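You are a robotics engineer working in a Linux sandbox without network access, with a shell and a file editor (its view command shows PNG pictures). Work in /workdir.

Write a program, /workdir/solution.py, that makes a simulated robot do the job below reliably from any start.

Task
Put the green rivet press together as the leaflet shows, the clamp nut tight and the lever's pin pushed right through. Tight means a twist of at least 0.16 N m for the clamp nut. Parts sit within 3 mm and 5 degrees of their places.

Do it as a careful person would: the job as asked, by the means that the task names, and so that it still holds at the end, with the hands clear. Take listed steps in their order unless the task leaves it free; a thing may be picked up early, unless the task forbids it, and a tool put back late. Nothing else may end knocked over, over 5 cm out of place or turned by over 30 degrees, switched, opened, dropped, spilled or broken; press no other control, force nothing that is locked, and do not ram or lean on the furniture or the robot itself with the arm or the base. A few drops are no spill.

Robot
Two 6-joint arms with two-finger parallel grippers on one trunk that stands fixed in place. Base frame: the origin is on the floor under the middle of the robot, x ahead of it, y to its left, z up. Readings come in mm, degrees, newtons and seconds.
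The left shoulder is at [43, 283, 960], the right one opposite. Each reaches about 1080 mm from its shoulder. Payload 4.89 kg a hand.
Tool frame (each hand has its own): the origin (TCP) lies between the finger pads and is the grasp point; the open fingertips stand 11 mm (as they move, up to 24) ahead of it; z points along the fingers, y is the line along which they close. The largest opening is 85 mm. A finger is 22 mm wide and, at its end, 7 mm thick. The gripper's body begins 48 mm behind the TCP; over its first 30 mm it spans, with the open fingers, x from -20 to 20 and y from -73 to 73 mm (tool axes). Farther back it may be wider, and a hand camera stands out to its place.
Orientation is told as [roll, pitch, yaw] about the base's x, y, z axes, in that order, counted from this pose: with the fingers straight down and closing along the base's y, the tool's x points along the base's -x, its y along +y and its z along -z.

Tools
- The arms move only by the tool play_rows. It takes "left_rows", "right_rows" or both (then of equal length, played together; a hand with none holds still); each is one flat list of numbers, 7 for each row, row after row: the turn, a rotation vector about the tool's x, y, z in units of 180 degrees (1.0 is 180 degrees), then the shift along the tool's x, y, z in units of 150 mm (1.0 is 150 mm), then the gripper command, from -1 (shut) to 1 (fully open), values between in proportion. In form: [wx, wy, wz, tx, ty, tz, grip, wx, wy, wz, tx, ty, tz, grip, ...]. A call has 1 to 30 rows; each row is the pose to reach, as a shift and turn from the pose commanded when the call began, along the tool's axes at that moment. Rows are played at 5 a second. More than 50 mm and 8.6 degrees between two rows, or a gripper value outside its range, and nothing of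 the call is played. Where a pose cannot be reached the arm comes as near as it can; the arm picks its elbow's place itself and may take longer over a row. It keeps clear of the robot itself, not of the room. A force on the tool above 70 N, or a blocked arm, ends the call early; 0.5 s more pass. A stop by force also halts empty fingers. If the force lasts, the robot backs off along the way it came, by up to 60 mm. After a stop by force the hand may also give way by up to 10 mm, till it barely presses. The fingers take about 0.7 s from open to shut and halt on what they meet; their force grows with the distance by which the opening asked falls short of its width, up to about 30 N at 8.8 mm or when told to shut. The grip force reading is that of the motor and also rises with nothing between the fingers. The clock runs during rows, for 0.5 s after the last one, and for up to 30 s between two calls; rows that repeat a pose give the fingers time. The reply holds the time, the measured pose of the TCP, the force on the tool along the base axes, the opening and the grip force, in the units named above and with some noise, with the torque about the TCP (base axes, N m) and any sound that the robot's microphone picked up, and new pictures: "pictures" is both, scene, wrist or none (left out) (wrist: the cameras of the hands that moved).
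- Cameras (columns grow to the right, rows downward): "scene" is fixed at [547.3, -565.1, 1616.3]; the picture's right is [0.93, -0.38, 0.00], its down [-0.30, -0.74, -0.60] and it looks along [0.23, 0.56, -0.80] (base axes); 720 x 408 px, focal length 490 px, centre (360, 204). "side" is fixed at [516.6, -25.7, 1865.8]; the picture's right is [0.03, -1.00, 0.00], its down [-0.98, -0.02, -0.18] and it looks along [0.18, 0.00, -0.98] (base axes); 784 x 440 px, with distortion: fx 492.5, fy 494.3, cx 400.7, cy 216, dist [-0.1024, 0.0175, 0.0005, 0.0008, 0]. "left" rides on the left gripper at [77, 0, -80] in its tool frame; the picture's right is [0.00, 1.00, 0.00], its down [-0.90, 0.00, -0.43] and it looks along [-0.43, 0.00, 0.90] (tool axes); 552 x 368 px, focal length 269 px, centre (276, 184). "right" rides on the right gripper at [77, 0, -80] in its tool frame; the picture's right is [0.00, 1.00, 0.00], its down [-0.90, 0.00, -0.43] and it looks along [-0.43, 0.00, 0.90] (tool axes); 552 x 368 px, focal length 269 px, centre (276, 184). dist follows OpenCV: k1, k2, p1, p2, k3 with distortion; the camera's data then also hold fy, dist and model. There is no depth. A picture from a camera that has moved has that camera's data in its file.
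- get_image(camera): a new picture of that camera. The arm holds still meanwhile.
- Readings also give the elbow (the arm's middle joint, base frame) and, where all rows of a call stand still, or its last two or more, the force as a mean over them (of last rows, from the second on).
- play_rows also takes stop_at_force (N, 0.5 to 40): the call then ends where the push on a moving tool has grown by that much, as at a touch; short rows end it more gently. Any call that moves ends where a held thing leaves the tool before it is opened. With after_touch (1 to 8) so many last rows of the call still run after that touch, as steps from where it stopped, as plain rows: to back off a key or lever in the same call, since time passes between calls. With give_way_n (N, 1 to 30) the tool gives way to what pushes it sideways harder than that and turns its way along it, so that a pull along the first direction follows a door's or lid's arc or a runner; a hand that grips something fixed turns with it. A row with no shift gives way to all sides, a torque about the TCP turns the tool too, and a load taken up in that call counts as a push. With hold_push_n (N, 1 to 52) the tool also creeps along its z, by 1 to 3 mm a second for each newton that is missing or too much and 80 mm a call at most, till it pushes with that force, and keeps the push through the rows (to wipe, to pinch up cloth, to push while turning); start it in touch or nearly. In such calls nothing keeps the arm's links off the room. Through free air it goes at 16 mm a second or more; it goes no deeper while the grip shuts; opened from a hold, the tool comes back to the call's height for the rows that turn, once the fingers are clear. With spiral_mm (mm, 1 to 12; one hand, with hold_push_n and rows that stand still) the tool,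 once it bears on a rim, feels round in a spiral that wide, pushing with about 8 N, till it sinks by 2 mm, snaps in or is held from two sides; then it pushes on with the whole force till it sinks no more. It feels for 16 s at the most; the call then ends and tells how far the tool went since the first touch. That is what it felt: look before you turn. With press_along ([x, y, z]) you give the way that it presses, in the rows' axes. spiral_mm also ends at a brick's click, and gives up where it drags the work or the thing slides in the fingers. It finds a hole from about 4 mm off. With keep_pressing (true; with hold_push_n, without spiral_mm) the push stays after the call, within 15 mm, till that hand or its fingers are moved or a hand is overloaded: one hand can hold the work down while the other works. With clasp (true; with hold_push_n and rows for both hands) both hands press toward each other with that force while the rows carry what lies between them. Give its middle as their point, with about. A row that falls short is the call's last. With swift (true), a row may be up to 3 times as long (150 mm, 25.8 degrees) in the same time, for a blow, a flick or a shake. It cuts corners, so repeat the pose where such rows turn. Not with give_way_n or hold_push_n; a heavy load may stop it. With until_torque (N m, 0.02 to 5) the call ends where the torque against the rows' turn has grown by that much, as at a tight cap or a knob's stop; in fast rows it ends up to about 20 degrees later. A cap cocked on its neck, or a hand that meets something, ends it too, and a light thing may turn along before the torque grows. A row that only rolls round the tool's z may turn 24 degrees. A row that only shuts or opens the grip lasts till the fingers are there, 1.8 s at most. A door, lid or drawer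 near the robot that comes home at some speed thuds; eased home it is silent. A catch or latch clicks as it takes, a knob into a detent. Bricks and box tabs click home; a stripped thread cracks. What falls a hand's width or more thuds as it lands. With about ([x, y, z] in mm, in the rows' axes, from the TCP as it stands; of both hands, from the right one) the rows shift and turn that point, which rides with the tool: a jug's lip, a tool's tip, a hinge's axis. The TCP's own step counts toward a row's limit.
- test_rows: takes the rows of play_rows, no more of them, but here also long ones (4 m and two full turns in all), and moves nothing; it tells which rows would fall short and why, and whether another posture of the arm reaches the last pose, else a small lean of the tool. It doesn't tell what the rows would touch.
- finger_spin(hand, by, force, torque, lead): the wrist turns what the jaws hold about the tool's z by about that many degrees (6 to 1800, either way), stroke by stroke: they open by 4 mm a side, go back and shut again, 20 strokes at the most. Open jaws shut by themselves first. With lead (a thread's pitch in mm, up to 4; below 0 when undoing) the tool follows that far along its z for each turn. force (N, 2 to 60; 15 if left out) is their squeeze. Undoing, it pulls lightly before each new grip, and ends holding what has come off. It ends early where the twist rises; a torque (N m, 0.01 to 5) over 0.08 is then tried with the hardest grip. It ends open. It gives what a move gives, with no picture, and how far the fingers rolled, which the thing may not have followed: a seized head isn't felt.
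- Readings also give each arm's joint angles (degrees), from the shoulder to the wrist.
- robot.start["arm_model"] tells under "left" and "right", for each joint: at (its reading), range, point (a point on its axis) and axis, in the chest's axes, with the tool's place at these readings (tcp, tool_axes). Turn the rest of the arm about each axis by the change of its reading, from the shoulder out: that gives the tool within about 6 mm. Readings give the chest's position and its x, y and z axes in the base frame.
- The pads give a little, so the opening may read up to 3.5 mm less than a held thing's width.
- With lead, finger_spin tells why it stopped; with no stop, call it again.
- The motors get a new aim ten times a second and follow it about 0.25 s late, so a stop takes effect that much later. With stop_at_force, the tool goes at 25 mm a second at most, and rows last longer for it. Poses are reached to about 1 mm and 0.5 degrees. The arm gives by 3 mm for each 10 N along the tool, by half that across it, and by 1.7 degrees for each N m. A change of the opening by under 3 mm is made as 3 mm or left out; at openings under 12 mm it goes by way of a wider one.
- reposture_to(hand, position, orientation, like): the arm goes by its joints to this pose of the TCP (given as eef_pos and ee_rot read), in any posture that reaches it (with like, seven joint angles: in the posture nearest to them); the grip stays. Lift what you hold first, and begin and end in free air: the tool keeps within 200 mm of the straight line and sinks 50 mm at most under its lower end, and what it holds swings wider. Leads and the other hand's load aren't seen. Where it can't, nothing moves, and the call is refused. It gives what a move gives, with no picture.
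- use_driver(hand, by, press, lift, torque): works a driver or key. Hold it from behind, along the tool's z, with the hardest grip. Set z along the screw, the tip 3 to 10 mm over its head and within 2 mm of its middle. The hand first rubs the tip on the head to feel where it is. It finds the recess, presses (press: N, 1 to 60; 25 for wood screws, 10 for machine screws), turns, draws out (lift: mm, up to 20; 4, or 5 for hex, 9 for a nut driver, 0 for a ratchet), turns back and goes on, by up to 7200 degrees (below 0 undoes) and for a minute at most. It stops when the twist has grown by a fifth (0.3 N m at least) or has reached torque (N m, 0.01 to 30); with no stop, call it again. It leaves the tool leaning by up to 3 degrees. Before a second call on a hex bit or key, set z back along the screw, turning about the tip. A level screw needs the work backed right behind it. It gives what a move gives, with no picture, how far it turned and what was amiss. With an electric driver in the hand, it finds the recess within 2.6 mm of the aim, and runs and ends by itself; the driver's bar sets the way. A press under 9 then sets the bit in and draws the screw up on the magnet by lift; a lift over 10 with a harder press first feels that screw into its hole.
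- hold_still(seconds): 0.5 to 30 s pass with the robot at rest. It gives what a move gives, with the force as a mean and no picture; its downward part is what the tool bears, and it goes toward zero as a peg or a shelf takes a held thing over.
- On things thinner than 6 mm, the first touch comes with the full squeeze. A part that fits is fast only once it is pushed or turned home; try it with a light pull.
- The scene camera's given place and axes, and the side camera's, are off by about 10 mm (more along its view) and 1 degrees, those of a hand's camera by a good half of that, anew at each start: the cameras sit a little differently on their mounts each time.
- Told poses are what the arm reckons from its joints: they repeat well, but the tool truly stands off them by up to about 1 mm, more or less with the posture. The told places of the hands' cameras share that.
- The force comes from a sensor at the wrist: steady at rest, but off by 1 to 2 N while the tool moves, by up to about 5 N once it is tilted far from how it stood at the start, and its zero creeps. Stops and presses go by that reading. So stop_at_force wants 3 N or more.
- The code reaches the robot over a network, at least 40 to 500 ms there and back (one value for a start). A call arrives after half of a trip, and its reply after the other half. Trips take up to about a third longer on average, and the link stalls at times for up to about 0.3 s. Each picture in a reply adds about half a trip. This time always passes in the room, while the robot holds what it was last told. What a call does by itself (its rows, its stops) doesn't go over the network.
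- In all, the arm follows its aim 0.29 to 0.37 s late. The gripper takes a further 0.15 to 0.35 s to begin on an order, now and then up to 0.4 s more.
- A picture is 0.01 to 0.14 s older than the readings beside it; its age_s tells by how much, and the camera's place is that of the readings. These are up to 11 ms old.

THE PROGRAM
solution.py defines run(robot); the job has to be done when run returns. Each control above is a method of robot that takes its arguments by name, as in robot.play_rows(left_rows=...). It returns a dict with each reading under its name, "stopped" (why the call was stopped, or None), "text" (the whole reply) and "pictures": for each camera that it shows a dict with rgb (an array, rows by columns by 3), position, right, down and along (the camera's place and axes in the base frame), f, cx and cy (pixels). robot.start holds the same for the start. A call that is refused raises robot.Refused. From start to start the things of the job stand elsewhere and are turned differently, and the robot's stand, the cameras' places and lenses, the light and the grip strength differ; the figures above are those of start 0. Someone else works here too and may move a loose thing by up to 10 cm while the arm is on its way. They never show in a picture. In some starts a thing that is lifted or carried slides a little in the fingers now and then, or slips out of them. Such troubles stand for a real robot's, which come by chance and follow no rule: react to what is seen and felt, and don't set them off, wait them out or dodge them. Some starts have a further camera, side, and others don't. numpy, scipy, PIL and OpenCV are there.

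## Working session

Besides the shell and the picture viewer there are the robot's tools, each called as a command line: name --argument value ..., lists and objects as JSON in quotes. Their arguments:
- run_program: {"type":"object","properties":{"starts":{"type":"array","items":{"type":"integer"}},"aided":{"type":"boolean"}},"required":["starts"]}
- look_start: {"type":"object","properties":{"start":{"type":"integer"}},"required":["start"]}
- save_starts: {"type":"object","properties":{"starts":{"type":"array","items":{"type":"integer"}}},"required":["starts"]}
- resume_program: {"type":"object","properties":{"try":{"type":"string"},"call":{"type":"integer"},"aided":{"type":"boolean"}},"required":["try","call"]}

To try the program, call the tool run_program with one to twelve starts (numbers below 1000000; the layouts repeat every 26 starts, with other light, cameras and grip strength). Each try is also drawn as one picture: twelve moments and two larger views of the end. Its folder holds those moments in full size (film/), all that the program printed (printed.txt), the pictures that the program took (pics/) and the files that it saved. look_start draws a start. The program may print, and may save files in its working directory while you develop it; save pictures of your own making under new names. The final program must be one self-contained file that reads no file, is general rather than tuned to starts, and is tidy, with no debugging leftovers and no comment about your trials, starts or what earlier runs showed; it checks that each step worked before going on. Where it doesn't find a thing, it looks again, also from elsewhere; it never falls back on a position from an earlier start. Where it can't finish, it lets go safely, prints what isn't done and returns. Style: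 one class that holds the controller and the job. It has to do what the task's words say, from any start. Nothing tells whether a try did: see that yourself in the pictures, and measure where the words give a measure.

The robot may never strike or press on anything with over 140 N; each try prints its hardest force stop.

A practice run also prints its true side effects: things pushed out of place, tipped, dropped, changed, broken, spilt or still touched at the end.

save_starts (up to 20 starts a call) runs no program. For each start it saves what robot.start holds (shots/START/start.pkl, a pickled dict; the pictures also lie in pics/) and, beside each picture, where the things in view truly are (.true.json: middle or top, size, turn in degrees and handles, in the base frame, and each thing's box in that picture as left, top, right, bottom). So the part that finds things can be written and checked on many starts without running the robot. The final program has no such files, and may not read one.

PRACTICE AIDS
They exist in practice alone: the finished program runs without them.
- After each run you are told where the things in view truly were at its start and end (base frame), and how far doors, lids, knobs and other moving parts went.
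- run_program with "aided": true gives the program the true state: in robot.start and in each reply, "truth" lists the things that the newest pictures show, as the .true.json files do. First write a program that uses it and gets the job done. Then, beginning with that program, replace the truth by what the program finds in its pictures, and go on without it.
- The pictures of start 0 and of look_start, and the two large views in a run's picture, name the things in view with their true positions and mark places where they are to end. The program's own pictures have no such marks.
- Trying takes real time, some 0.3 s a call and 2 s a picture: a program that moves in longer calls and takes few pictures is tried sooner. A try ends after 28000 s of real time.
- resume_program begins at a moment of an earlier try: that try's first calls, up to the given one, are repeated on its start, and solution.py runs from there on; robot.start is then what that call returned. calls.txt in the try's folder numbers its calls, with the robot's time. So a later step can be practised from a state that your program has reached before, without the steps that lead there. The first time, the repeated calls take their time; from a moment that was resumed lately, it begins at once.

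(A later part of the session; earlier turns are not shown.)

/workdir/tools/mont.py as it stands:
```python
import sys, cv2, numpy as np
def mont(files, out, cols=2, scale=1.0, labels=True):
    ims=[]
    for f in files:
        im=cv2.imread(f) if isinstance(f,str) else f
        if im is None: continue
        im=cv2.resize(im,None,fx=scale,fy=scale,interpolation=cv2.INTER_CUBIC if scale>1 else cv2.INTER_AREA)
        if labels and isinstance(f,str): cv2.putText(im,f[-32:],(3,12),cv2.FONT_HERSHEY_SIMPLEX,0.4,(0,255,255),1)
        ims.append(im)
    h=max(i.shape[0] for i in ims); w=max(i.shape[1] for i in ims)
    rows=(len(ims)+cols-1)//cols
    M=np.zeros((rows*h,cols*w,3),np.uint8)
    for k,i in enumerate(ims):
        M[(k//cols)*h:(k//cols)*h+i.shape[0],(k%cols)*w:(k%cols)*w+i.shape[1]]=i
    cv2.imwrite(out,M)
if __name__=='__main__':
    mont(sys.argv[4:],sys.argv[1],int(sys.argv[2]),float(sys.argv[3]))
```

View /workdir/tmp/m.png

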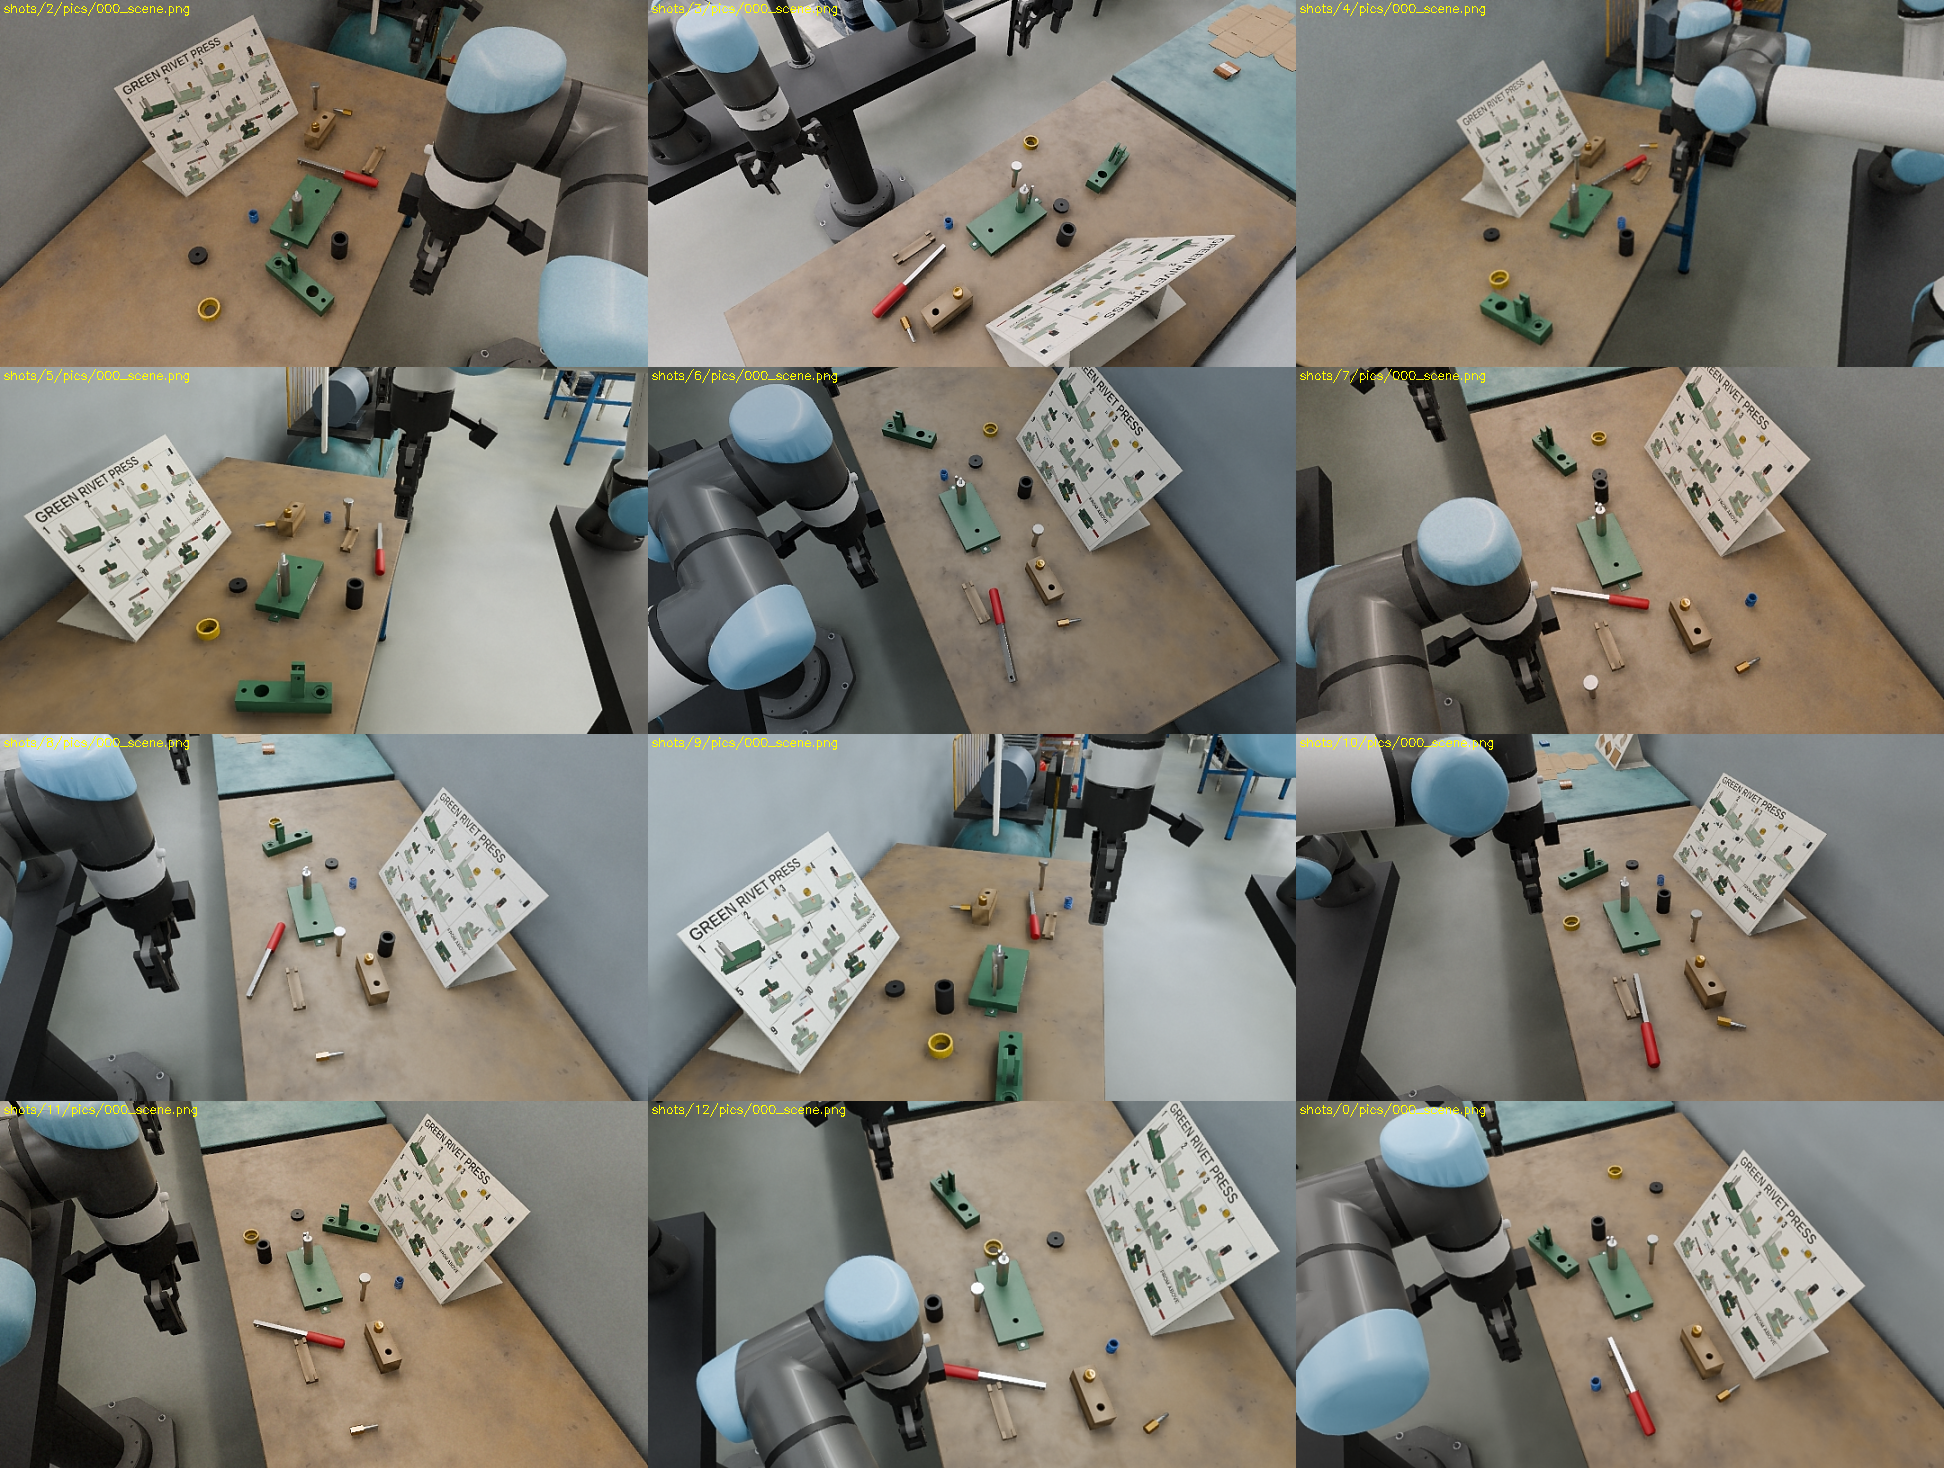

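```bash
cd /workdir; python3 - <<'E'
import json,glob,pickle,os
for i in range(13,20):
    th={}
    for f in glob.glob(f'/workdir/shots/{i}/pics/*.true.json'):
        for t in json.load(open(f))['things']: th[t['name']]=t
    s=pickle.load(open(f'/workdir/shots/{i}/start.pkl','rb'))
    print(i,list(s['pictures']),s['left_eef_pos'],s['right_eef_pos'])
    print('   ',' | '.join(f"{n.split()[-1]} {int(t['centre'][0])},{int(t['centre'][1])},{int(t['centre'][2])} y{t['yaw']:.0f} t{t['tilt']}" for n,t in sorted(th.items())))
E
cat > tools/lib.py <<'E'
import numpy as np, cv2, pickle
from scipy.spatial.transform import Rotation as Rot, Slerp
R0=np.diag([-1.,1,-1])
def rot_of(rpy): return Rot.from_euler('xyz',rpy,degrees=True).as_matrix()@R0
def rpy_of(R): return Rot.from_matrix(R@R0).as_euler('xyz',degrees=True)
class Bot:
    def __init__(s,robot):
        s.r=robot; s.last=robot.start; s.n=0
        s.cmd={h:[np.array(s.last[h+'_eef_pos'],float),rot_of(s.last[h+'_ee_rot'])] for h in('left','right')}
        s.grip={h:1.0 for h in s.cmd}
    def pose(s,h): return np.array(s.last[h+'_eef_pos'],float),rot_of(s.last[h+'_ee_rot'])
    def rows(s,h,poses,grips):
        p0,Ra=s.cmd[h]; out=[]
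        for (p,R),g in zip(poses,grips):
            out+=list(Rot.from_matrix(Ra.T@R).as_rotvec()/np.pi)+list(Ra.T@(p-p0)/150)+[g]
        return [float(v) for v in out]
    def move(s,h,p=None,R=None,gap=None,step=40,astep=7,hold=1,**kw):
        p0,Ra=s.cmd[h]
        p=p0 if p is None else np.array(p,float); R=Ra if R is None else R
        if gap is not None: s.grip[h]=gap/42.5-1
        rv=Rot.from_matrix(Ra.T@R).as_rotvec()
        n=max(1,int(np.ceil(max(np.linalg.norm(p-p0)/step,np.degrees(np.linalg.norm(rv))/astep))))
        poses=[(p0+(p-p0)*k/n,Ra@Rot.from_rotvec(rv*k/n).as_matrix()) for k in range(1,n+1)]+[(p,R)]*hold
        while poses:
            ch,poses=poses[:30],poses[30:]
            k=dict(kw)
            if poses: k.pop('pictures',None)
            s.last=s.r.play_rows(**{h+'_rows':s.rows(h,ch,[s.grip[h]]*len(ch))},**k)
            s.cmd[h]=[ch[-1][0].copy(),ch[-1][1].copy()]
            if s.last['stopped']:
                s.cmd[h]=list(s.pose(h)); break
        return s.last
    def say(s,h,tag=''):
        l=s.last
        print(tag,'t',l['time_s'],l[h+'_eef_pos'],l[h+'_ee_rot'],'F',l[h+'_ft_force'],'T',l[h+'_wrist_torque'],'gap',l[h+'_finger_gap'],l[h+'_grip_force'],'J',l[h+'_joint angles'],l['stopped'])
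    def snap(s,cam,name):
        r=s.r.get_image(camera=cam); s.last=r
        pic=r['pictures'][cam]
        pickle.dump({k:v for k,v in r.items()},open(name+'.pkl','wb'))
        return pic
CAM=np.array([77.,0,-80])
def look_pose(target,R,dist):
    along=R@np.array([-0.43,0,0.903])
    return np.array(target)-along*dist-R@CAM
E
cat > solution.py <<'E'
import sys
sys.path.insert(0,'/workdir/tools')
E
cat tools/lib.py > solution.py; cat >> solution.py <<'E'
def run(robot):
    b=Bot(robot)
    print([m for m in dir(robot) if not m.startswith('_')])
    h='right'
    b.move('left',[500,400,1110])
    R=rot_of([0,-25,0])
    r=b.move(h,[800,-120,1050],R); b.say(h); print(r['text']); print(r.keys())
    b.snap(h,'a0')
    R=rot_of([0,-25,0])
    r=b.move(h,[930,-120,980],R); b.say(h)
    b.snap(h,'a1')
    r=b.move(h,[930,0,980],R); b.say(h)
    b.snap(h,'a2')
E
```

```text
13 ['scene', 'right', 'left', 'side'] [537.5, 158.7, 1128.6] [659.1, -331.4, 1106.3]
    die 880,-270,793 y-90 t0 | nut 959,278,748 y60 t0 | collar 912,-104,770 y-145 t0 | guard 704,135,749 y-82 t0 | pin 917,-422,748 y-74 t90 | head 688,292,786 y-74 t0 | lever 736,-166,751 y158 t1 | ram 945,-321,787 y-127 t0 | spring 775,-345,755 y-174 t0
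14 ['scene', 'right', 'left', 'side'] [642.8, 231.9, 1038.2] [641.0, -326.3, 1083.4]
    die 880,-270,793 y-90 t0 | nut 970,54,748 y-162 t0 | collar 809,301,770 y97 t0 | guard 682,94,749 y141 t0 | pin 958,-326,748 y-88 t90 | head 662,181,786 y7 t0 | lever 705,-310,758 y-90 t3 | ram 679,-91,787 y123 t0 | spring 911,-142,755 y51 t0
15 ['scene', 'right', 'left', 'side'] [626.0, 235.7, 1121.7] [517.5, -214.6, 1060.3]
    die 880,-170,793 y-90 t0 | nut 924,249,748 y-171 t0 | collar 924,162,770 y162 t0 | guard 899,342,749 y-82 t0 | pin 779,-209,748 y-110 t90 | head 709,305,786 y46 t0 | lever 705,-210,758 y-90 t3 | ram 932,-82,787 y170 t0 | spring 772,-288,755 y69 t0
16 ['scene', 'right', 'left', 'side'] [579.6, 233.5, 1051.0] [604.2, -284.2, 1120.7]
    die 880,-170,793 y-90 t0 | nut 911,132,748 y-118 t0 | collar 748,419,770 y38 t0 | guard 940,253,749 y136 t0 | pin 826,-295,748 y-66 t90 | head 703,260,786 y-168 t0 | lever 657,-288,751 y110 t1 | ram 684,-103,787 y72 t0 | spring 622,60,755 y2 t0
17 ['scene', 'right', 'left', 'side'] [541.7, 143.0, 1136.2] [615.3, -284.2, 1040.2]
    die 880,-220,793 y-90 t0 | nut 829,191,748 y57 t0 | collar 662,-3,770 y63 t0 | guard 985,295,749 y48 t0 | pin 790,-261,748 y-72 t90 | head 794,367,786 y-150 t0 | lever 705,-260,758 y-90 t3 | ram 725,20,787 y126 t0 | spring 607,-154,755 y78 t0
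18 ['scene', 'right', 'left', 'side'] [539.7, 150.1, 1138.1] [610.0, -364.3, 1065.3]
    die 880,-270,793 y-90 t0 | nut 956,287,748 y-91 t0 | collar 709,-12,770 y167 t0 | guard 899,104,749 y-8 t0 | pin 764,-443,748 y-118 t90 | head 689,125,786 y64 t0 | lever 635,-249,751 y-108 t1 | ram 904,-123,787 y-6 t0 | spring 979,-320,755 y-73 t0
19 ['scene', 'right', 'left', 'side'] [519.5, 210.1, 1124.8] [515.8, -218.7, 1122.4]
    die 930,-120,793 y-90 t0 | nut 733,268,748 y153 t0 | collar 868,-53,770 y56 t0 | guard 976,493,749 y-165 t0 | pin 938,-286,748 y-100 t90 | head 979,165,786 y76 t0 | lever 755,-160,758 y-90 t3 | ram 691,22,787 y-56 t0 | spring 764,-12,755 y92 t0
```

run_program --starts '[0]' --aided true

```text
start 0: the program ran to its end; ended at 9 s after 7 calls; force stops 0; side effects: none; picture: runs/004_start0/film.png
truly, at the start (base frame, mm): brass rivet die middle [880.0, -170.0, 793.0], turned -90.0 degrees; die guard middle [939.0, 460.0, 749.0], turned 9.0 degrees; column collar middle [800.0, 231.0, 770.0], turned -59.0 degrees; press head middle [663.0, 202.0, 786.0], turned 111.0 degrees; return spring middle [640.0, -183.0, 755.0], turned 106.0 degrees; press ram middle [892.0, 88.0, 787.0], turned -140.0 degrees; press lever middle [705.0, -210.0, 758.0], turned -90.0 degrees; pivot pin middle [894.0, -302.0, 748.0], turned -79.0 degrees; clamp nut middle [1026.0, 346.0, 748.0], turned 59.0 degrees
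truly, at the end (base frame, mm): brass rivet die middle [880.0, -170.0, 793.0], turned -90.0 degrees; die guard middle [939.0, 460.0, 749.0], turned 9.0 degrees; column collar middle [800.0, 231.0, 770.0], turned -59.0 degrees; press head middle [663.0, 202.0, 786.0], turned 111.0 degrees; return spring middle [640.0, -183.0, 755.0], turned 106.0 degrees; press ram middle [892.0, 88.0, 787.0], turned -140.0 degrees; press lever middle [705.0, -210.0, 758.0], turned -90.0 degrees; pivot pin middle [894.0, -302.0, 748.0], turned -79.0 degrees; clamp nut middle [1026.0, 346.0, 748.0], turned 59.0 degrees; leaflet middle [1064.0, -89.0, 873.0], turned -92.0 degrees
['Refused', 'start']
 t 4.8 [799.7, -120.1, 1050.0] [-0.2, -24.8, -0.1] F [0.2, -0.7, 0.7] T [0.09, 0.06, 0.04] gap 85.1 0.1 J [14.3, 31.3, 0.0, 72.6, 128.0, 96.2, 13.1] None
time_s: 4.8
left_eef_pos: [500.0, 400.5, 1110.0]
left_ee_rot: [-0.1, 0.1, 0.1]
left_ft_force: [-0.3, 0.1, -0.4]
left_wrist_torque: [0.0, -0.05, 0.01]
left_finger_gap: 85.1
left_grip_force: 0.1
left_joint angles: [-15.2, -9.7, 0.0, 103.6, 93.9, 89.9, -15.1]
left_elbow: [-7.1, 395.0, 1379.1]
right_eef_pos: [799.7, -120.1, 1050.0]
right_ee_rot: [-0.2, -24.8, -0.1]
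right_ft_force: [0.2, -0.7, 0.7]
right_wrist_torque: [0.09, 0.06, 0.04]
right_finger_gap: 85.1
right_grip_force: 0.1
right_joint angles: [14.3, 31.3, 0.0, 72.6, 128.0, 96.2, 13.1]
right_elbow: [272.2, -359.1, 1322.9]
right joints allow a turn about the tool's z of: [160.0, -180.0]
chest position: [0.1, -0.1, 960.0]
chest axes: [[1.0, 0.0001, 0.0], [-0.0001, 1.0, 0.0], [0.0, 0.0, 1.0]]
dict_keys(['stopped', 'text', 'time_s', 'left_eef_pos', 'left_ee_rot', 'left_ft_force', 'left_wrist_torque', 'left_finger_gap', 'left_grip_force', 'left_joint angles', 'left_elbow', 'right_eef_pos', 'right_ee_rot', 'right_ft_force', 'right_wrist_torque', 'right_finger_gap', 'right_grip_force', 'right_joint angles', 'right_elbow', "right joints allow a turn about the tool's z of", 'chest position', 'chest axes', 'truth', 'pictures'])
 t 6.8 [930.2, -119.6, 979.5] [-0.2, -24.8, -0.1] F [0.2, -1.0, 0.7] T [0.12, 0.08, 0.07] gap 85.1 0.1 J [12.1, 52.3, 0.0, 46.8, 123.4, 95.3, 11.1] None
 t 8.7 [929.2, 0.8, 979.6] [-0.2, -24.8, -0.1] F [0.5, -0.9, 0.3] T [0.1, 0.07, 0.07] gap 85.1 0.0 J [20.0, 64.0, 0.0, 24.1, 111.5, 98.5, 18.4] None
```

```bash
cd /workdir; ls runs/004_start0 runs/004_start0/pics; cat runs/004_start0/calls.txt; python3 - <<'E'
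import pickle,cv2,numpy as np
ims=[]
for n in 'a0','a1','a2':
    r=pickle.load(open(f'/workdir/runs/004_start0/{n}.pkl','rb'))
    im=r['pictures']['right']['rgb'][::-1,::-1,::-1]
    cv2.imwrite(f'/workdir/tmp/{n}.png',cv2.resize(im,None,fx=2.5,fy=2.5,interpolation=cv2.INTER_CUBIC))
E
```

```text
runs/004_start0:
a0.pkl
a1.pkl
a2.pkl
calls.txt
film
film.png
pics
printed.txt
solution.py

runs/004_start0/pics:
000_left.json
000_left.png
000_right.json
000_right.png
000_scene.json
000_scene.png
000_side.json
000_side.png
003_right.json
003_right.png
006_right.json
006_right.png
008_right.json
008_right.png
1 2.1 s play_rows
2 4.8 s play_rows
3 4.9 s get_image
4 6.8 s play_rows
5 7.0 s get_image
6 8.7 s play_rows
7 8.9 s get_image
```

View /workdir/tmp/a1.png

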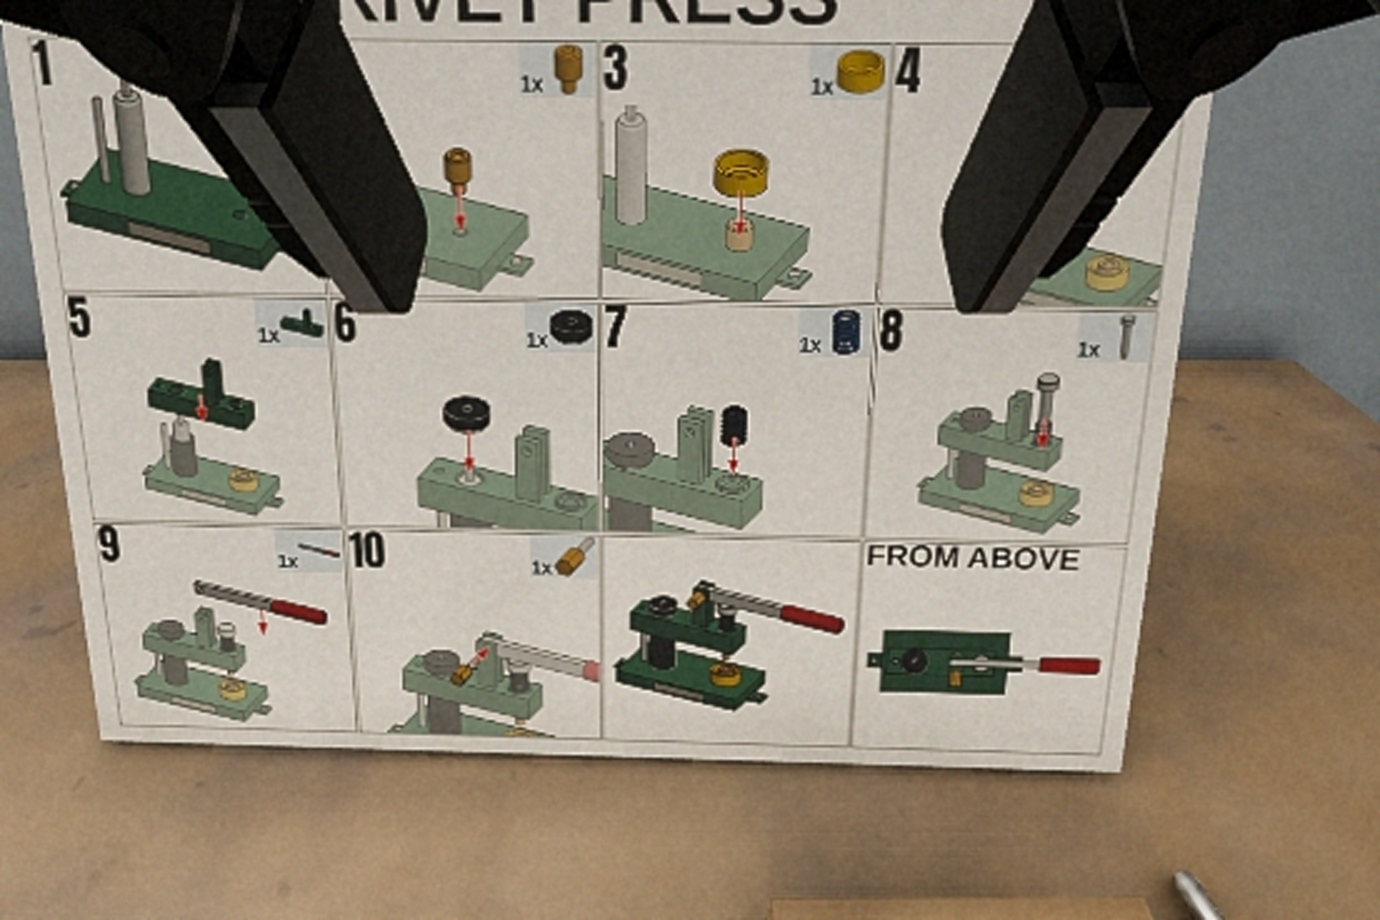

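```bash
cd /workdir; python3 - <<'E'
import pickle
for i in range(20):
    s=pickle.load(open(f'/workdir/shots/{i}/start.pkl','rb'))
    o=[]
    for c,p in s['pictures'].items():
        o.append(f"{c} {p['rgb'].shape[:2]} f{p['f']} {'D' if 'dist' in p else ''}")
    import numpy as np,sys
    sys.path.insert(0,'tools'); from lib import *
    R=rot_of(s['left_ee_rot']); p=s['pictures']['left']
    print(i,' | '.join(o), np.round(R.T@(p['position']-s['left_eef_pos']),1), np.round(R.T@p['along'],3), s['pictures']['side']['position'])
E
cat tools/lib.py > solution.py; cat >> solution.py <<'E'
def run(robot):
    b=Bot(robot)
    h='right'
    b.move('left',[500,400,1110])
    R=rot_of([0,-25,0])
    b.move(h,[800,-120,1050],R)
    k=0
    # leaflet panels
    for y,x,z in [(-170,1000,960),(-60,1000,960),(-160,975,900),(-60,975,900)]:
        b.move(h,[x,y,z],R); b.say(h); b.snap(h,f'l{k}'); k+=1
    b.move(h,[850,-170,980],rot_of([0,0,0]))
    k=0
    for tgt,rpy,d in [((880,-190,790),(0,0,0),170),((894,-302,748),(0,0,0),150),((894,-302,748),(0,0,60),150),((705,-140,760),(0,0,0),160),((705,-140,760),(0,-25,0),150),((705,-260,760),(0,0,0),160),((640,-183,760),(0,0,0),150),((770,-40,765),(0,0,0),160)]:
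        R=rot_of(rpy); p=look_pose(tgt,R,d)
        b.move(h,b.cmd[h][0]*[1,1,0]+[0,0,930]); b.move(h,[p[0],p[1],930],R); b.move(h,p,R); b.say(h); b.snap(h,f'r{k}'); k+=1
    b.move(h,b.cmd[h][0]*[1,1,0]+[0,0,1000]); b.move(h,[550,-350,1100],rot_of([0,0,0]))
    h='left'; k=0
    for tgt,rpy,d in [((780,100,850),(0,0,0),170),((780,100,850),(0,-25,0),180),((663,202,800),(0,0,0),180),((663,202,800),(0,0,-70),180),((663,202,800),(0,-25,20),180),((800,231,790),(0,0,0),160),((892,88,810),(0,0,0),180),((939,460,750),(0,0,0),150),((1026,346,750),(0,0,0),150)]:
        R=rot_of(rpy); p=look_pose(tgt,R,d)
        b.move(h,b.cmd[h][0]*[1,1,0]+[0,0,960]); b.move(h,[p[0],p[1],960],R); b.move(h,p,R); b.say(h); b.snap(h,f'm{k}'); k+=1
E
```

```text
0 scene (408, 720) f489.7  | right (368, 552) f269.2  | left (368, 552) f269.2  | side (440, 784) f492.5 D [ 77.7  -0.  -80.1] [-0.43   0.001  0.903] [ 516.6  -25.7 1865.8]
1 scene (408, 720) f555.7  | right (368, 552) f269.2  | left (368, 552) f269.2  | side (440, 784) f561.6 D [ 77.3   0.2 -80. ] [-0.429 -0.001  0.904] [ 486.5  -17.9 1950.6]
2 scene (408, 720) f462.3  | right (368, 552) f269.2  | left (368, 552) f269.2  | side (440, 784) f561.6 D [ 77.5  -0.1 -80.4] [-0.431 -0.002  0.903] [ 352.1  222.  2090. ]
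3 scene (408, 720) f427.9  | right (368, 552) f269.2  | left (368, 552) f269.2  | side (440, 784) f561.6 D [ 77.8  -0.2 -79.8] [-0.431 -0.001  0.903] [ 505.9  142.7 1803.9]
4 scene (408, 720) f560.5  | right (368, 552) f269.2  | left (368, 552) f269.2  | side (440, 784) f459.8 D [ 77.5   0.  -80.3] [-0.431 -0.     0.902] [ 496.8  246.6 1783.4]
5 scene (408, 720) f470.5  | right (368, 552) f269.2  | left (368, 552) f269.2  | side (440, 784) f409.3 D [ 77.6   0.1 -80. ] [-0.431  0.     0.902] [ 493.3 -155.1 1773.6]
6 scene (408, 720) f442.4  | right (368, 552) f269.2  | left (368, 552) f269.2  | side (440, 784) f471.0 D [ 77.8   0.2 -79.9] [-0.431 -0.     0.902] [ 596.4  188.3 1816.4]
7 scene (408, 720) f481.5  | right (368, 552) f269.2  | left (368, 552) f269.2  | side (440, 784) f542.0 D [ 77.7  -0.1 -80.1] [-0.43   0.     0.903] [ 499.1  216.1 1821.7]
8 scene (408, 720) f430.5  | right (368, 552) f269.2  | left (368, 552) f269.2  | side (440, 784) f504.2 D [ 77.7  -0.1 -79.9] [-0.43   0.     0.903] [ 472.6  178.2 1830.3]
9 scene (408, 720) f503.0  | right (368, 552) f269.2  | left (368, 552) f269.2  | side (440, 784) f561.6 D [ 77.7  -0.1 -80.1] [-0.429 -0.     0.903] [ 416.4   52.9 1809.1]
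10 scene (408, 720) f431.0  | right (368, 552) f269.2  | left (368, 552) f269.2  | side (440, 784) f489.7 D [ 77.6  -0.1 -80.2] [-0.43   0.001  0.903] [ 615.5  224.6 1782.6]
11 scene (408, 720) f448.3  | right (368, 552) f269.2  | left (368, 552) f269.2  | side (440, 784) f561.6 D [ 77.6   0.  -79.9] [-0.429 -0.     0.903] [ 311.9   18.7 2077.4]
12 scene (408, 720) f556.5  | right (368, 552) f269.2  | left (368, 552) f269.2  | side (440, 784) f561.6 D [ 77.7  -0.1 -79.9] [-0.431 -0.001  0.902] [ 439.8  264.5 2184. ]
13 scene (408, 720) f440.3  | right (368, 552) f269.2  | left (368, 552) f269.2  | side (440, 784) f525.9 D [ 77.6   0.  -79.9] [-0.431 -0.     0.903] [ 576.3  -22.8 1837. ]
14 scene (408, 720) f432.4  | right (368, 552) f269.2  | left (368, 552) f269.2  | side (440, 784) f495.2 D [ 77.7   0.  -80.3] [-0.432  0.     0.902] [5.7650e+02 5.0000e-01 1.7817e+03]
15 scene (408, 720) f448.1  | right (368, 552) f269.2  | left (368, 552) f269.2  | side (440, 784) f561.6 D [ 77.5   0.1 -80.4] [-0.429  0.002  0.903] [ 366.3 -107.1 2090.6]
16 scene (408, 720) f560.5  | right (368, 552) f269.2  | left (368, 552) f269.2  | side (440, 784) f376.0 D [ 77.8   0.1 -80.2] [-0.43   0.     0.903] [ 578.6  -12.4 1848.4]
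17 scene (408, 720) f560.5  | right (368, 552) f269.2  | left (368, 552) f269.2  | side (440, 784) f561.6 D [ 77.6   0.1 -80.2] [-0.431 -0.002  0.902] [ 251.3  186.4 2117.7]
18 scene (408, 720) f414.9  | right (368, 552) f269.2  | left (368, 552) f269.2  | side (440, 784) f543.3 D [ 77.5   0.1 -80. ] [-0.43   0.     0.903] [ 380.   110.9 1824.5]
19 scene (408, 720) f516.3  | right (368, 552) f269.2  | left (368, 552) f269.2  | side (440, 784) f477.8 D [ 77.8  -0.  -80.2] [-0.432 -0.     0.902] [ 493.   -48.1 1826.6]
```

run_program --starts '[0]'

```text
start 0: the program ran to its end; ended at 116 s after 81 calls; force stops 0; side effects: none; picture: runs/005_start0/film.png
truly, at the start (base frame, mm): brass rivet die middle [880.0, -170.0, 793.0], turned -90.0 degrees; die guard middle [939.0, 460.0, 749.0], turned 9.0 degrees; column collar middle [800.0, 231.0, 770.0], turned -59.0 degrees; press head middle [663.0, 202.0, 786.0], turned 111.0 degrees; return spring middle [640.0, -183.0, 755.0], turned 106.0 degrees; press ram middle [892.0, 88.0, 787.0], turned -140.0 degrees; press lever middle [705.0, -210.0, 758.0], turned -90.0 degrees; pivot pin middle [894.0, -302.0, 748.0], turned -79.0 degrees; clamp nut middle [1026.0, 346.0, 748.0], turned 59.0 degrees
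truly, at the end (base frame, mm): brass rivet die middle [880.0, -170.0, 793.0], turned -90.0 degrees; die guard middle [939.0, 460.0, 749.0], turned 9.0 degrees; column collar middle [800.0, 231.0, 770.0], turned -59.0 degrees; press head middle [663.0, 202.0, 786.0], turned 111.0 degrees; return spring middle [640.0, -183.0, 755.0], turned 106.0 degrees; press ram middle [892.0, 88.0, 787.0], turned -140.0 degrees; press lever middle [705.0, -210.0, 758.0], turned -90.0 degrees; pivot pin middle [894.0, -302.0, 748.0], turned -79.0 degrees; clamp nut middle [1026.0, 346.0, 748.0], turned 59.0 degrees
, 0.01] gap 85.1 0.1 J [4.5, 56.4, 0.0, 47.0, 103.6, 90.1, 4.6] None
 t 24.5 [905.9, -332.9, 802.8] [-0.1, -0.2, -0.1] F [0.1, 0.0, -0.4] T [0.01, 0.04, 0.02] gap 85.1 0.1 J [-3.2, 60.1, 0.0, 48.9, 109.2, 90.1, -3.0] None
 t 31.2 [899.8, -321.7, 802.9] [-0.1, -0.1, 60.0] F [0.3, 0.1, -0.1] T [-0.01, 0.04, 0.01] gap 85.1 0.2 J [-2.5, 59.3, 0.0, 50.5, 109.9, 90.0, -62.5] None
 t 37.7 [712.6, -171.2, 823.5] [0.0, -0.1, 0.1] F [0.3, 0.1, -0.2] T [-0.01, 0.06, 0.01] gap 85.1 0.0 J [9.8, 38.6, 0.0, 86.7, 125.5, 90.0, 9.7] None
 t 43.0 [692.6, -170.9, 814.5] [0.0, -25.2, 0.1] F [0.2, -1.1, 0.6] T [0.14, 0.06, 0.08] gap 85.1 0.1 J [11.9, 35.3, 0.0, 108.2, 168.2, 95.0, 10.7] None
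 t 48.3 [712.6, -291.4, 823.5] [0.2, -0.1, 0.2] F [0.1, 0.0, 0.1] T [0.03, 0.02, 0.01] gap 85.1 0.1 J [-0.5, 34.9, 0.0, 93.4, 128.4, 89.8, -0.8] None
 t 53.4 [652.0, -214.3, 813.9] [0.2, -0.1, 0.3] F [0.0, 0.3, 0.2] T [-0.02, 0.02, -0.01] gap 85.1 0.1 J [6.8, 31.7, 0.0, 101.0, 132.8, 89.9, 6.5] None
 t 59.1 [777.4, -71.2, 828.8] [0.2, -0.1, 0.2] F [0.4, 0.0, -0.2] T [0.0, 0.06, 0.01] gap 85.1 0.0 J [16.2, 50.5, 0.0, 63.5, 114.2, 89.9, 16.0] None
 t 70.6 [783.8, 99.9, 923.5] [0.0, 0.1, 0.1] F [0.0, 0.5, 0.0] T [-0.07, 0.01, 0.0] gap 85.1 0.0 J [14.1, 44.9, 0.0, 59.2, 104.0, 89.9, 14.2] None
 t 75.1 [744.9, 100.4, 924.5] [0.1, -25.1, 0.0] F [1.1, -2.6, -1.2] T [0.35, 0.07, 0.17] gap 85.1 0.1 J [17.2, 32.9, 0.0, 90.2, 147.2, 97.3, 15.6] None
 t 79.8 [663.0, 202.5, 881.9] [0.1, -0.2, 0.0] F [-0.8, 0.3, 0.3] T [-0.01, -0.11, 0.0] gap 85.1 0.0 J [7.8, 27.6, 0.0, 95.3, 123.1, 90.1, 7.8] None
 t 86.2 [662.5, 202.8, 882.3] [0.1, 0.1, -70.0] F [-0.5, 0.0, 0.3] T [0.0, -0.06, -0.01] gap 85.1 0.0 J [7.8, 27.6, 0.0, 95.2, 122.8, 90.1, -62.2] None
 t 93.2 [630.2, 190.6, 874.4] [0.0, -25.2, 20.2] F [1.9, -2.1, -1.0] T [0.31, 0.17, 0.16] gap 85.1 0.1 J [14.9, 23.6, 0.0, 114.5, 159.2, 104.2, 32.5] None
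 t 98.8 [808.4, 231.2, 854.1] [-0.2, -0.2, 0.0] F [-0.5, 0.4, -0.4] T [-0.04, -0.09, 0.01] gap 85.1 0.0 J [4.1, 45.4, 0.0, 69.2, 114.8, 89.9, 4.1] None
 t 103.9 [888.7, 92.0, 892.2] [0.1, -0.2, 0.1] F [-0.2, 0.5, 0.5] T [-0.05, -0.03, -0.01] gap 85.1 0.1 J [13.0, 66.0, 0.0, 23.8, 90.0, 90.2, 13.0] None
 t 110.5 [949.1, 464.1, 805.4] [0.1, -0.2, 0.1] F [-0.6, 0.2, -0.3] T [-0.01, -0.09, -0.01] gap 85.1 0.1 J [-11.5, 67.9, 0.0, 32.8, 100.9, 90.0, -11.4] None
 t 115.5 [952.0, 459.5, 804.7] [0.1, -0.2, 0.1] F [-0.2, -0.3, 0.2] T [0.07, -0.03, 0.0] gap 85.1 0.1 J [-11.2, 68.6, 0.0, 31.5, 100.3, 90.0, -11.1] None
```

```bash
cd /workdir; head -5 runs/005_start0/printed.txt | cut -c1-200; cat > tools/pk.py <<'E'
import pickle,cv2,sys,numpy as np
sys.path.insert(0,'/workdir/tools')
from mont import mont
def load(f,cam=None):
    r=pickle.load(open(f,'rb')); 
    return r['pictures'][cam] if cam else list(r['pictures'].values())[0]
if __name__=='__main__':
    d=sys.argv[1]; cols=int(sys.argv[2]); sc=float(sys.argv[3])
    ims=[np.ascontiguousarray(load(f'{d}/{n}.pkl')['rgb'][::-1,::-1,::-1]) for n in sys.argv[4:]]
    mont(ims,'/workdir/tmp/m.png',cols,sc)
E
python3 tools/pk.py runs/005_start0 2 1.7 l0 l1 l2 l3
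```

```text
 t 7.0 [1000.4, -169.6, 959.5] [-0.2, -24.8, -0.1] F [0.2, -0.9, 0.5] T [0.1, 0.07, 0.08] gap 85.1 0.2 J [7.9, 64.1, 0.0, 27.1, 115.8, 93.5, 7.3] None
 t 8.8 [998.8, -91.0, 959.9] [-0.1, -25.2, 0.0] F [0.8, -0.8, 0.8] T [0.09, 0.14, 0.06] gap 85.1 0.0 J [12.9, 76.9, 0.0, 1.1, 102.6, 95.6, 11.8] None
 t 11.0 [973.6, -191.3, 899.8] [-0.2, -25.2, -0.1] F [0.6, -0.5, 0.8] T [0.06, 0.13, 0.05] gap 85.1 0.1 J [6.7, 58.8, 0.0, 46.6, 130.4, 93.0, 6.1] None
 t 13.1 [973.6, -90.6, 899.9] [-0.2, -25.1, 0.0] F [0.3, -0.7, 0.6] T [0.09, 0.05, 0.06] gap 85.1 0.1 J [13.4, 65.5, 0.0, 33.2, 123.2, 95.8, 12.2] None
 t 19.4 [883.0, -221.1, 863.0] [-0.1, -0.2, -0.1] F [0.2, 0.1, 0.0] T [0.0, 0.03, 0.01] gap 85.1 0.1 J [4.5, 56.4, 0.0, 47.0, 103.6, 90.1, 4.6] None
```

View /workdir/tmp/m.png

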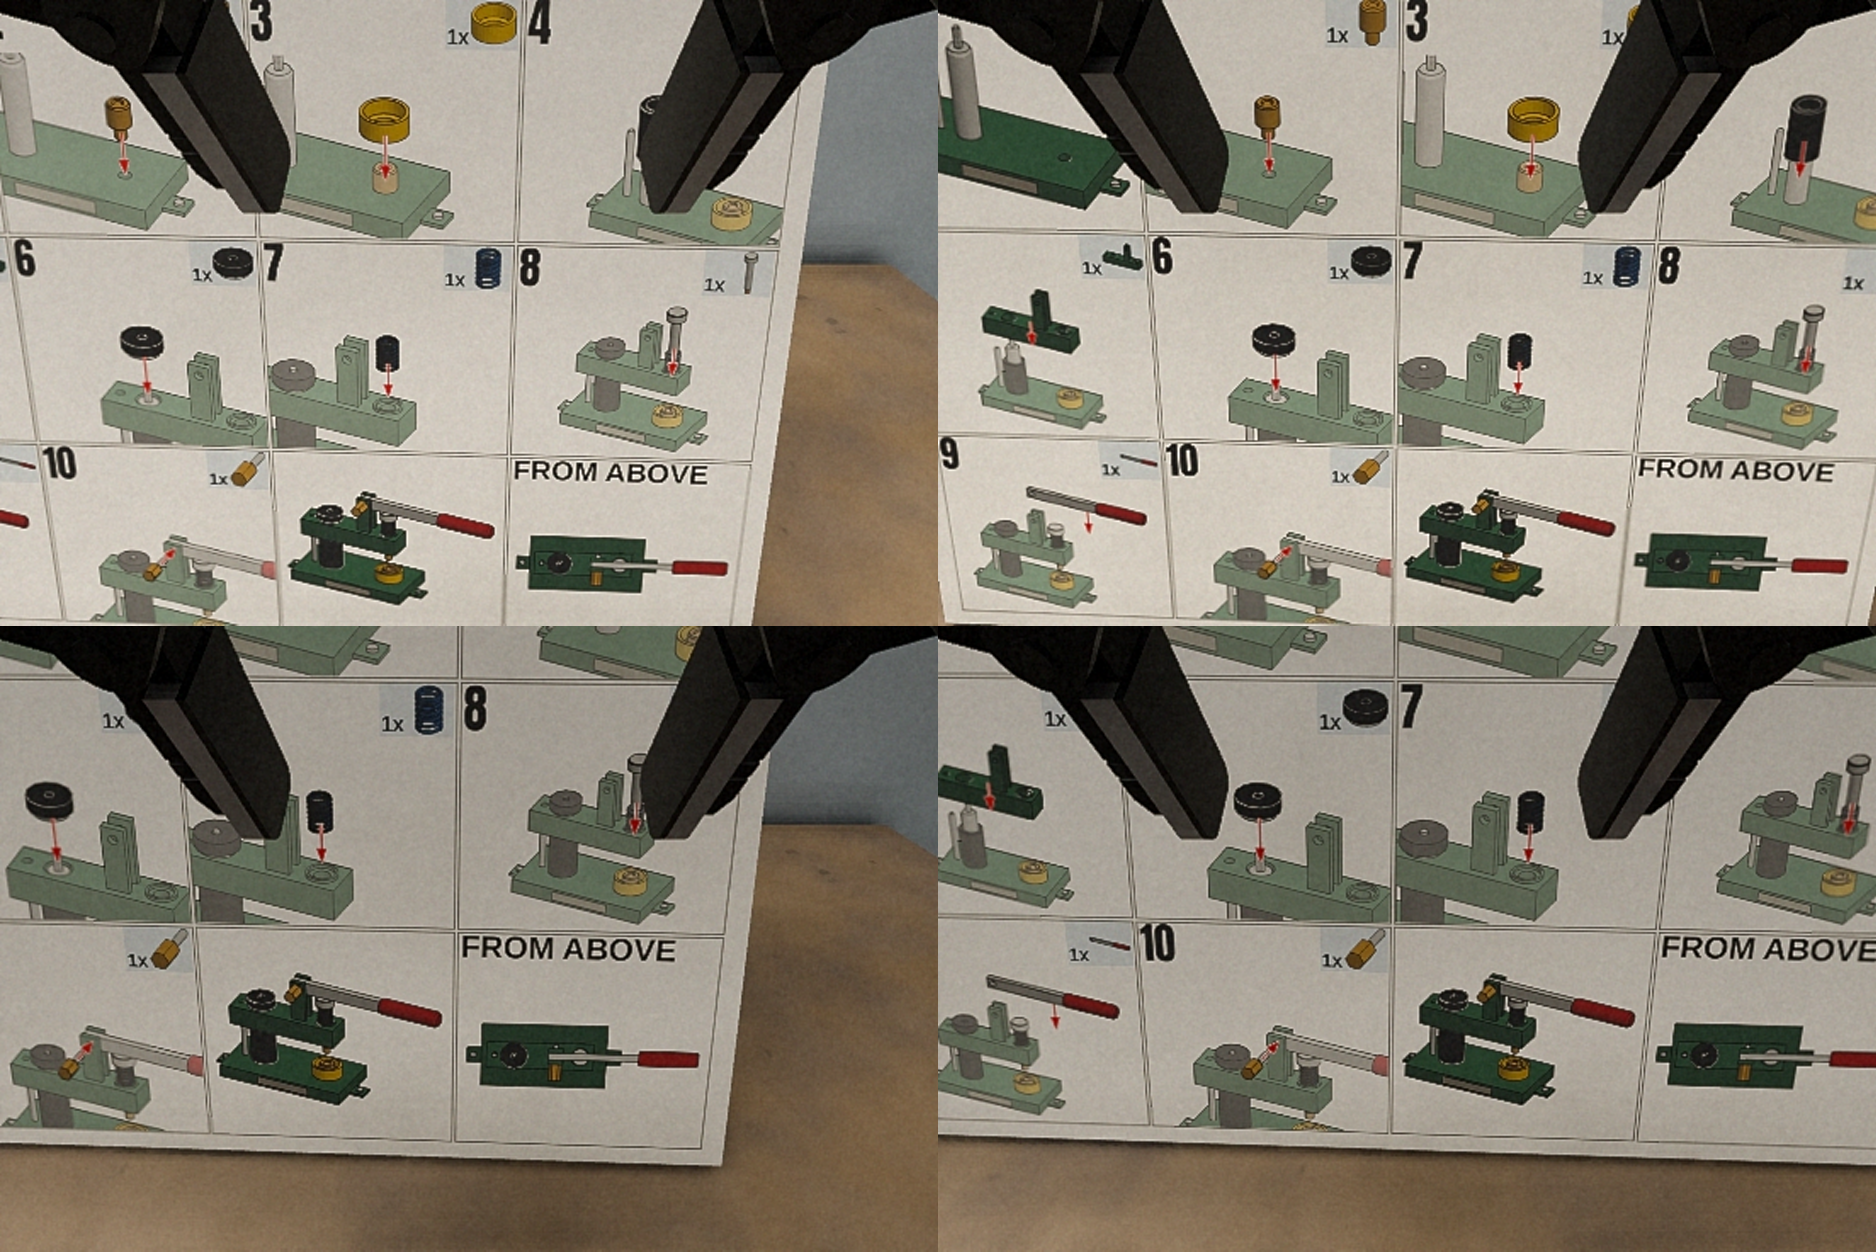

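```bash
cd /workdir; python3 tools/pk.py runs/005_start0 2 1.7 r0 r1 r3 r4 r6 r7
```

```text
(no output)
```

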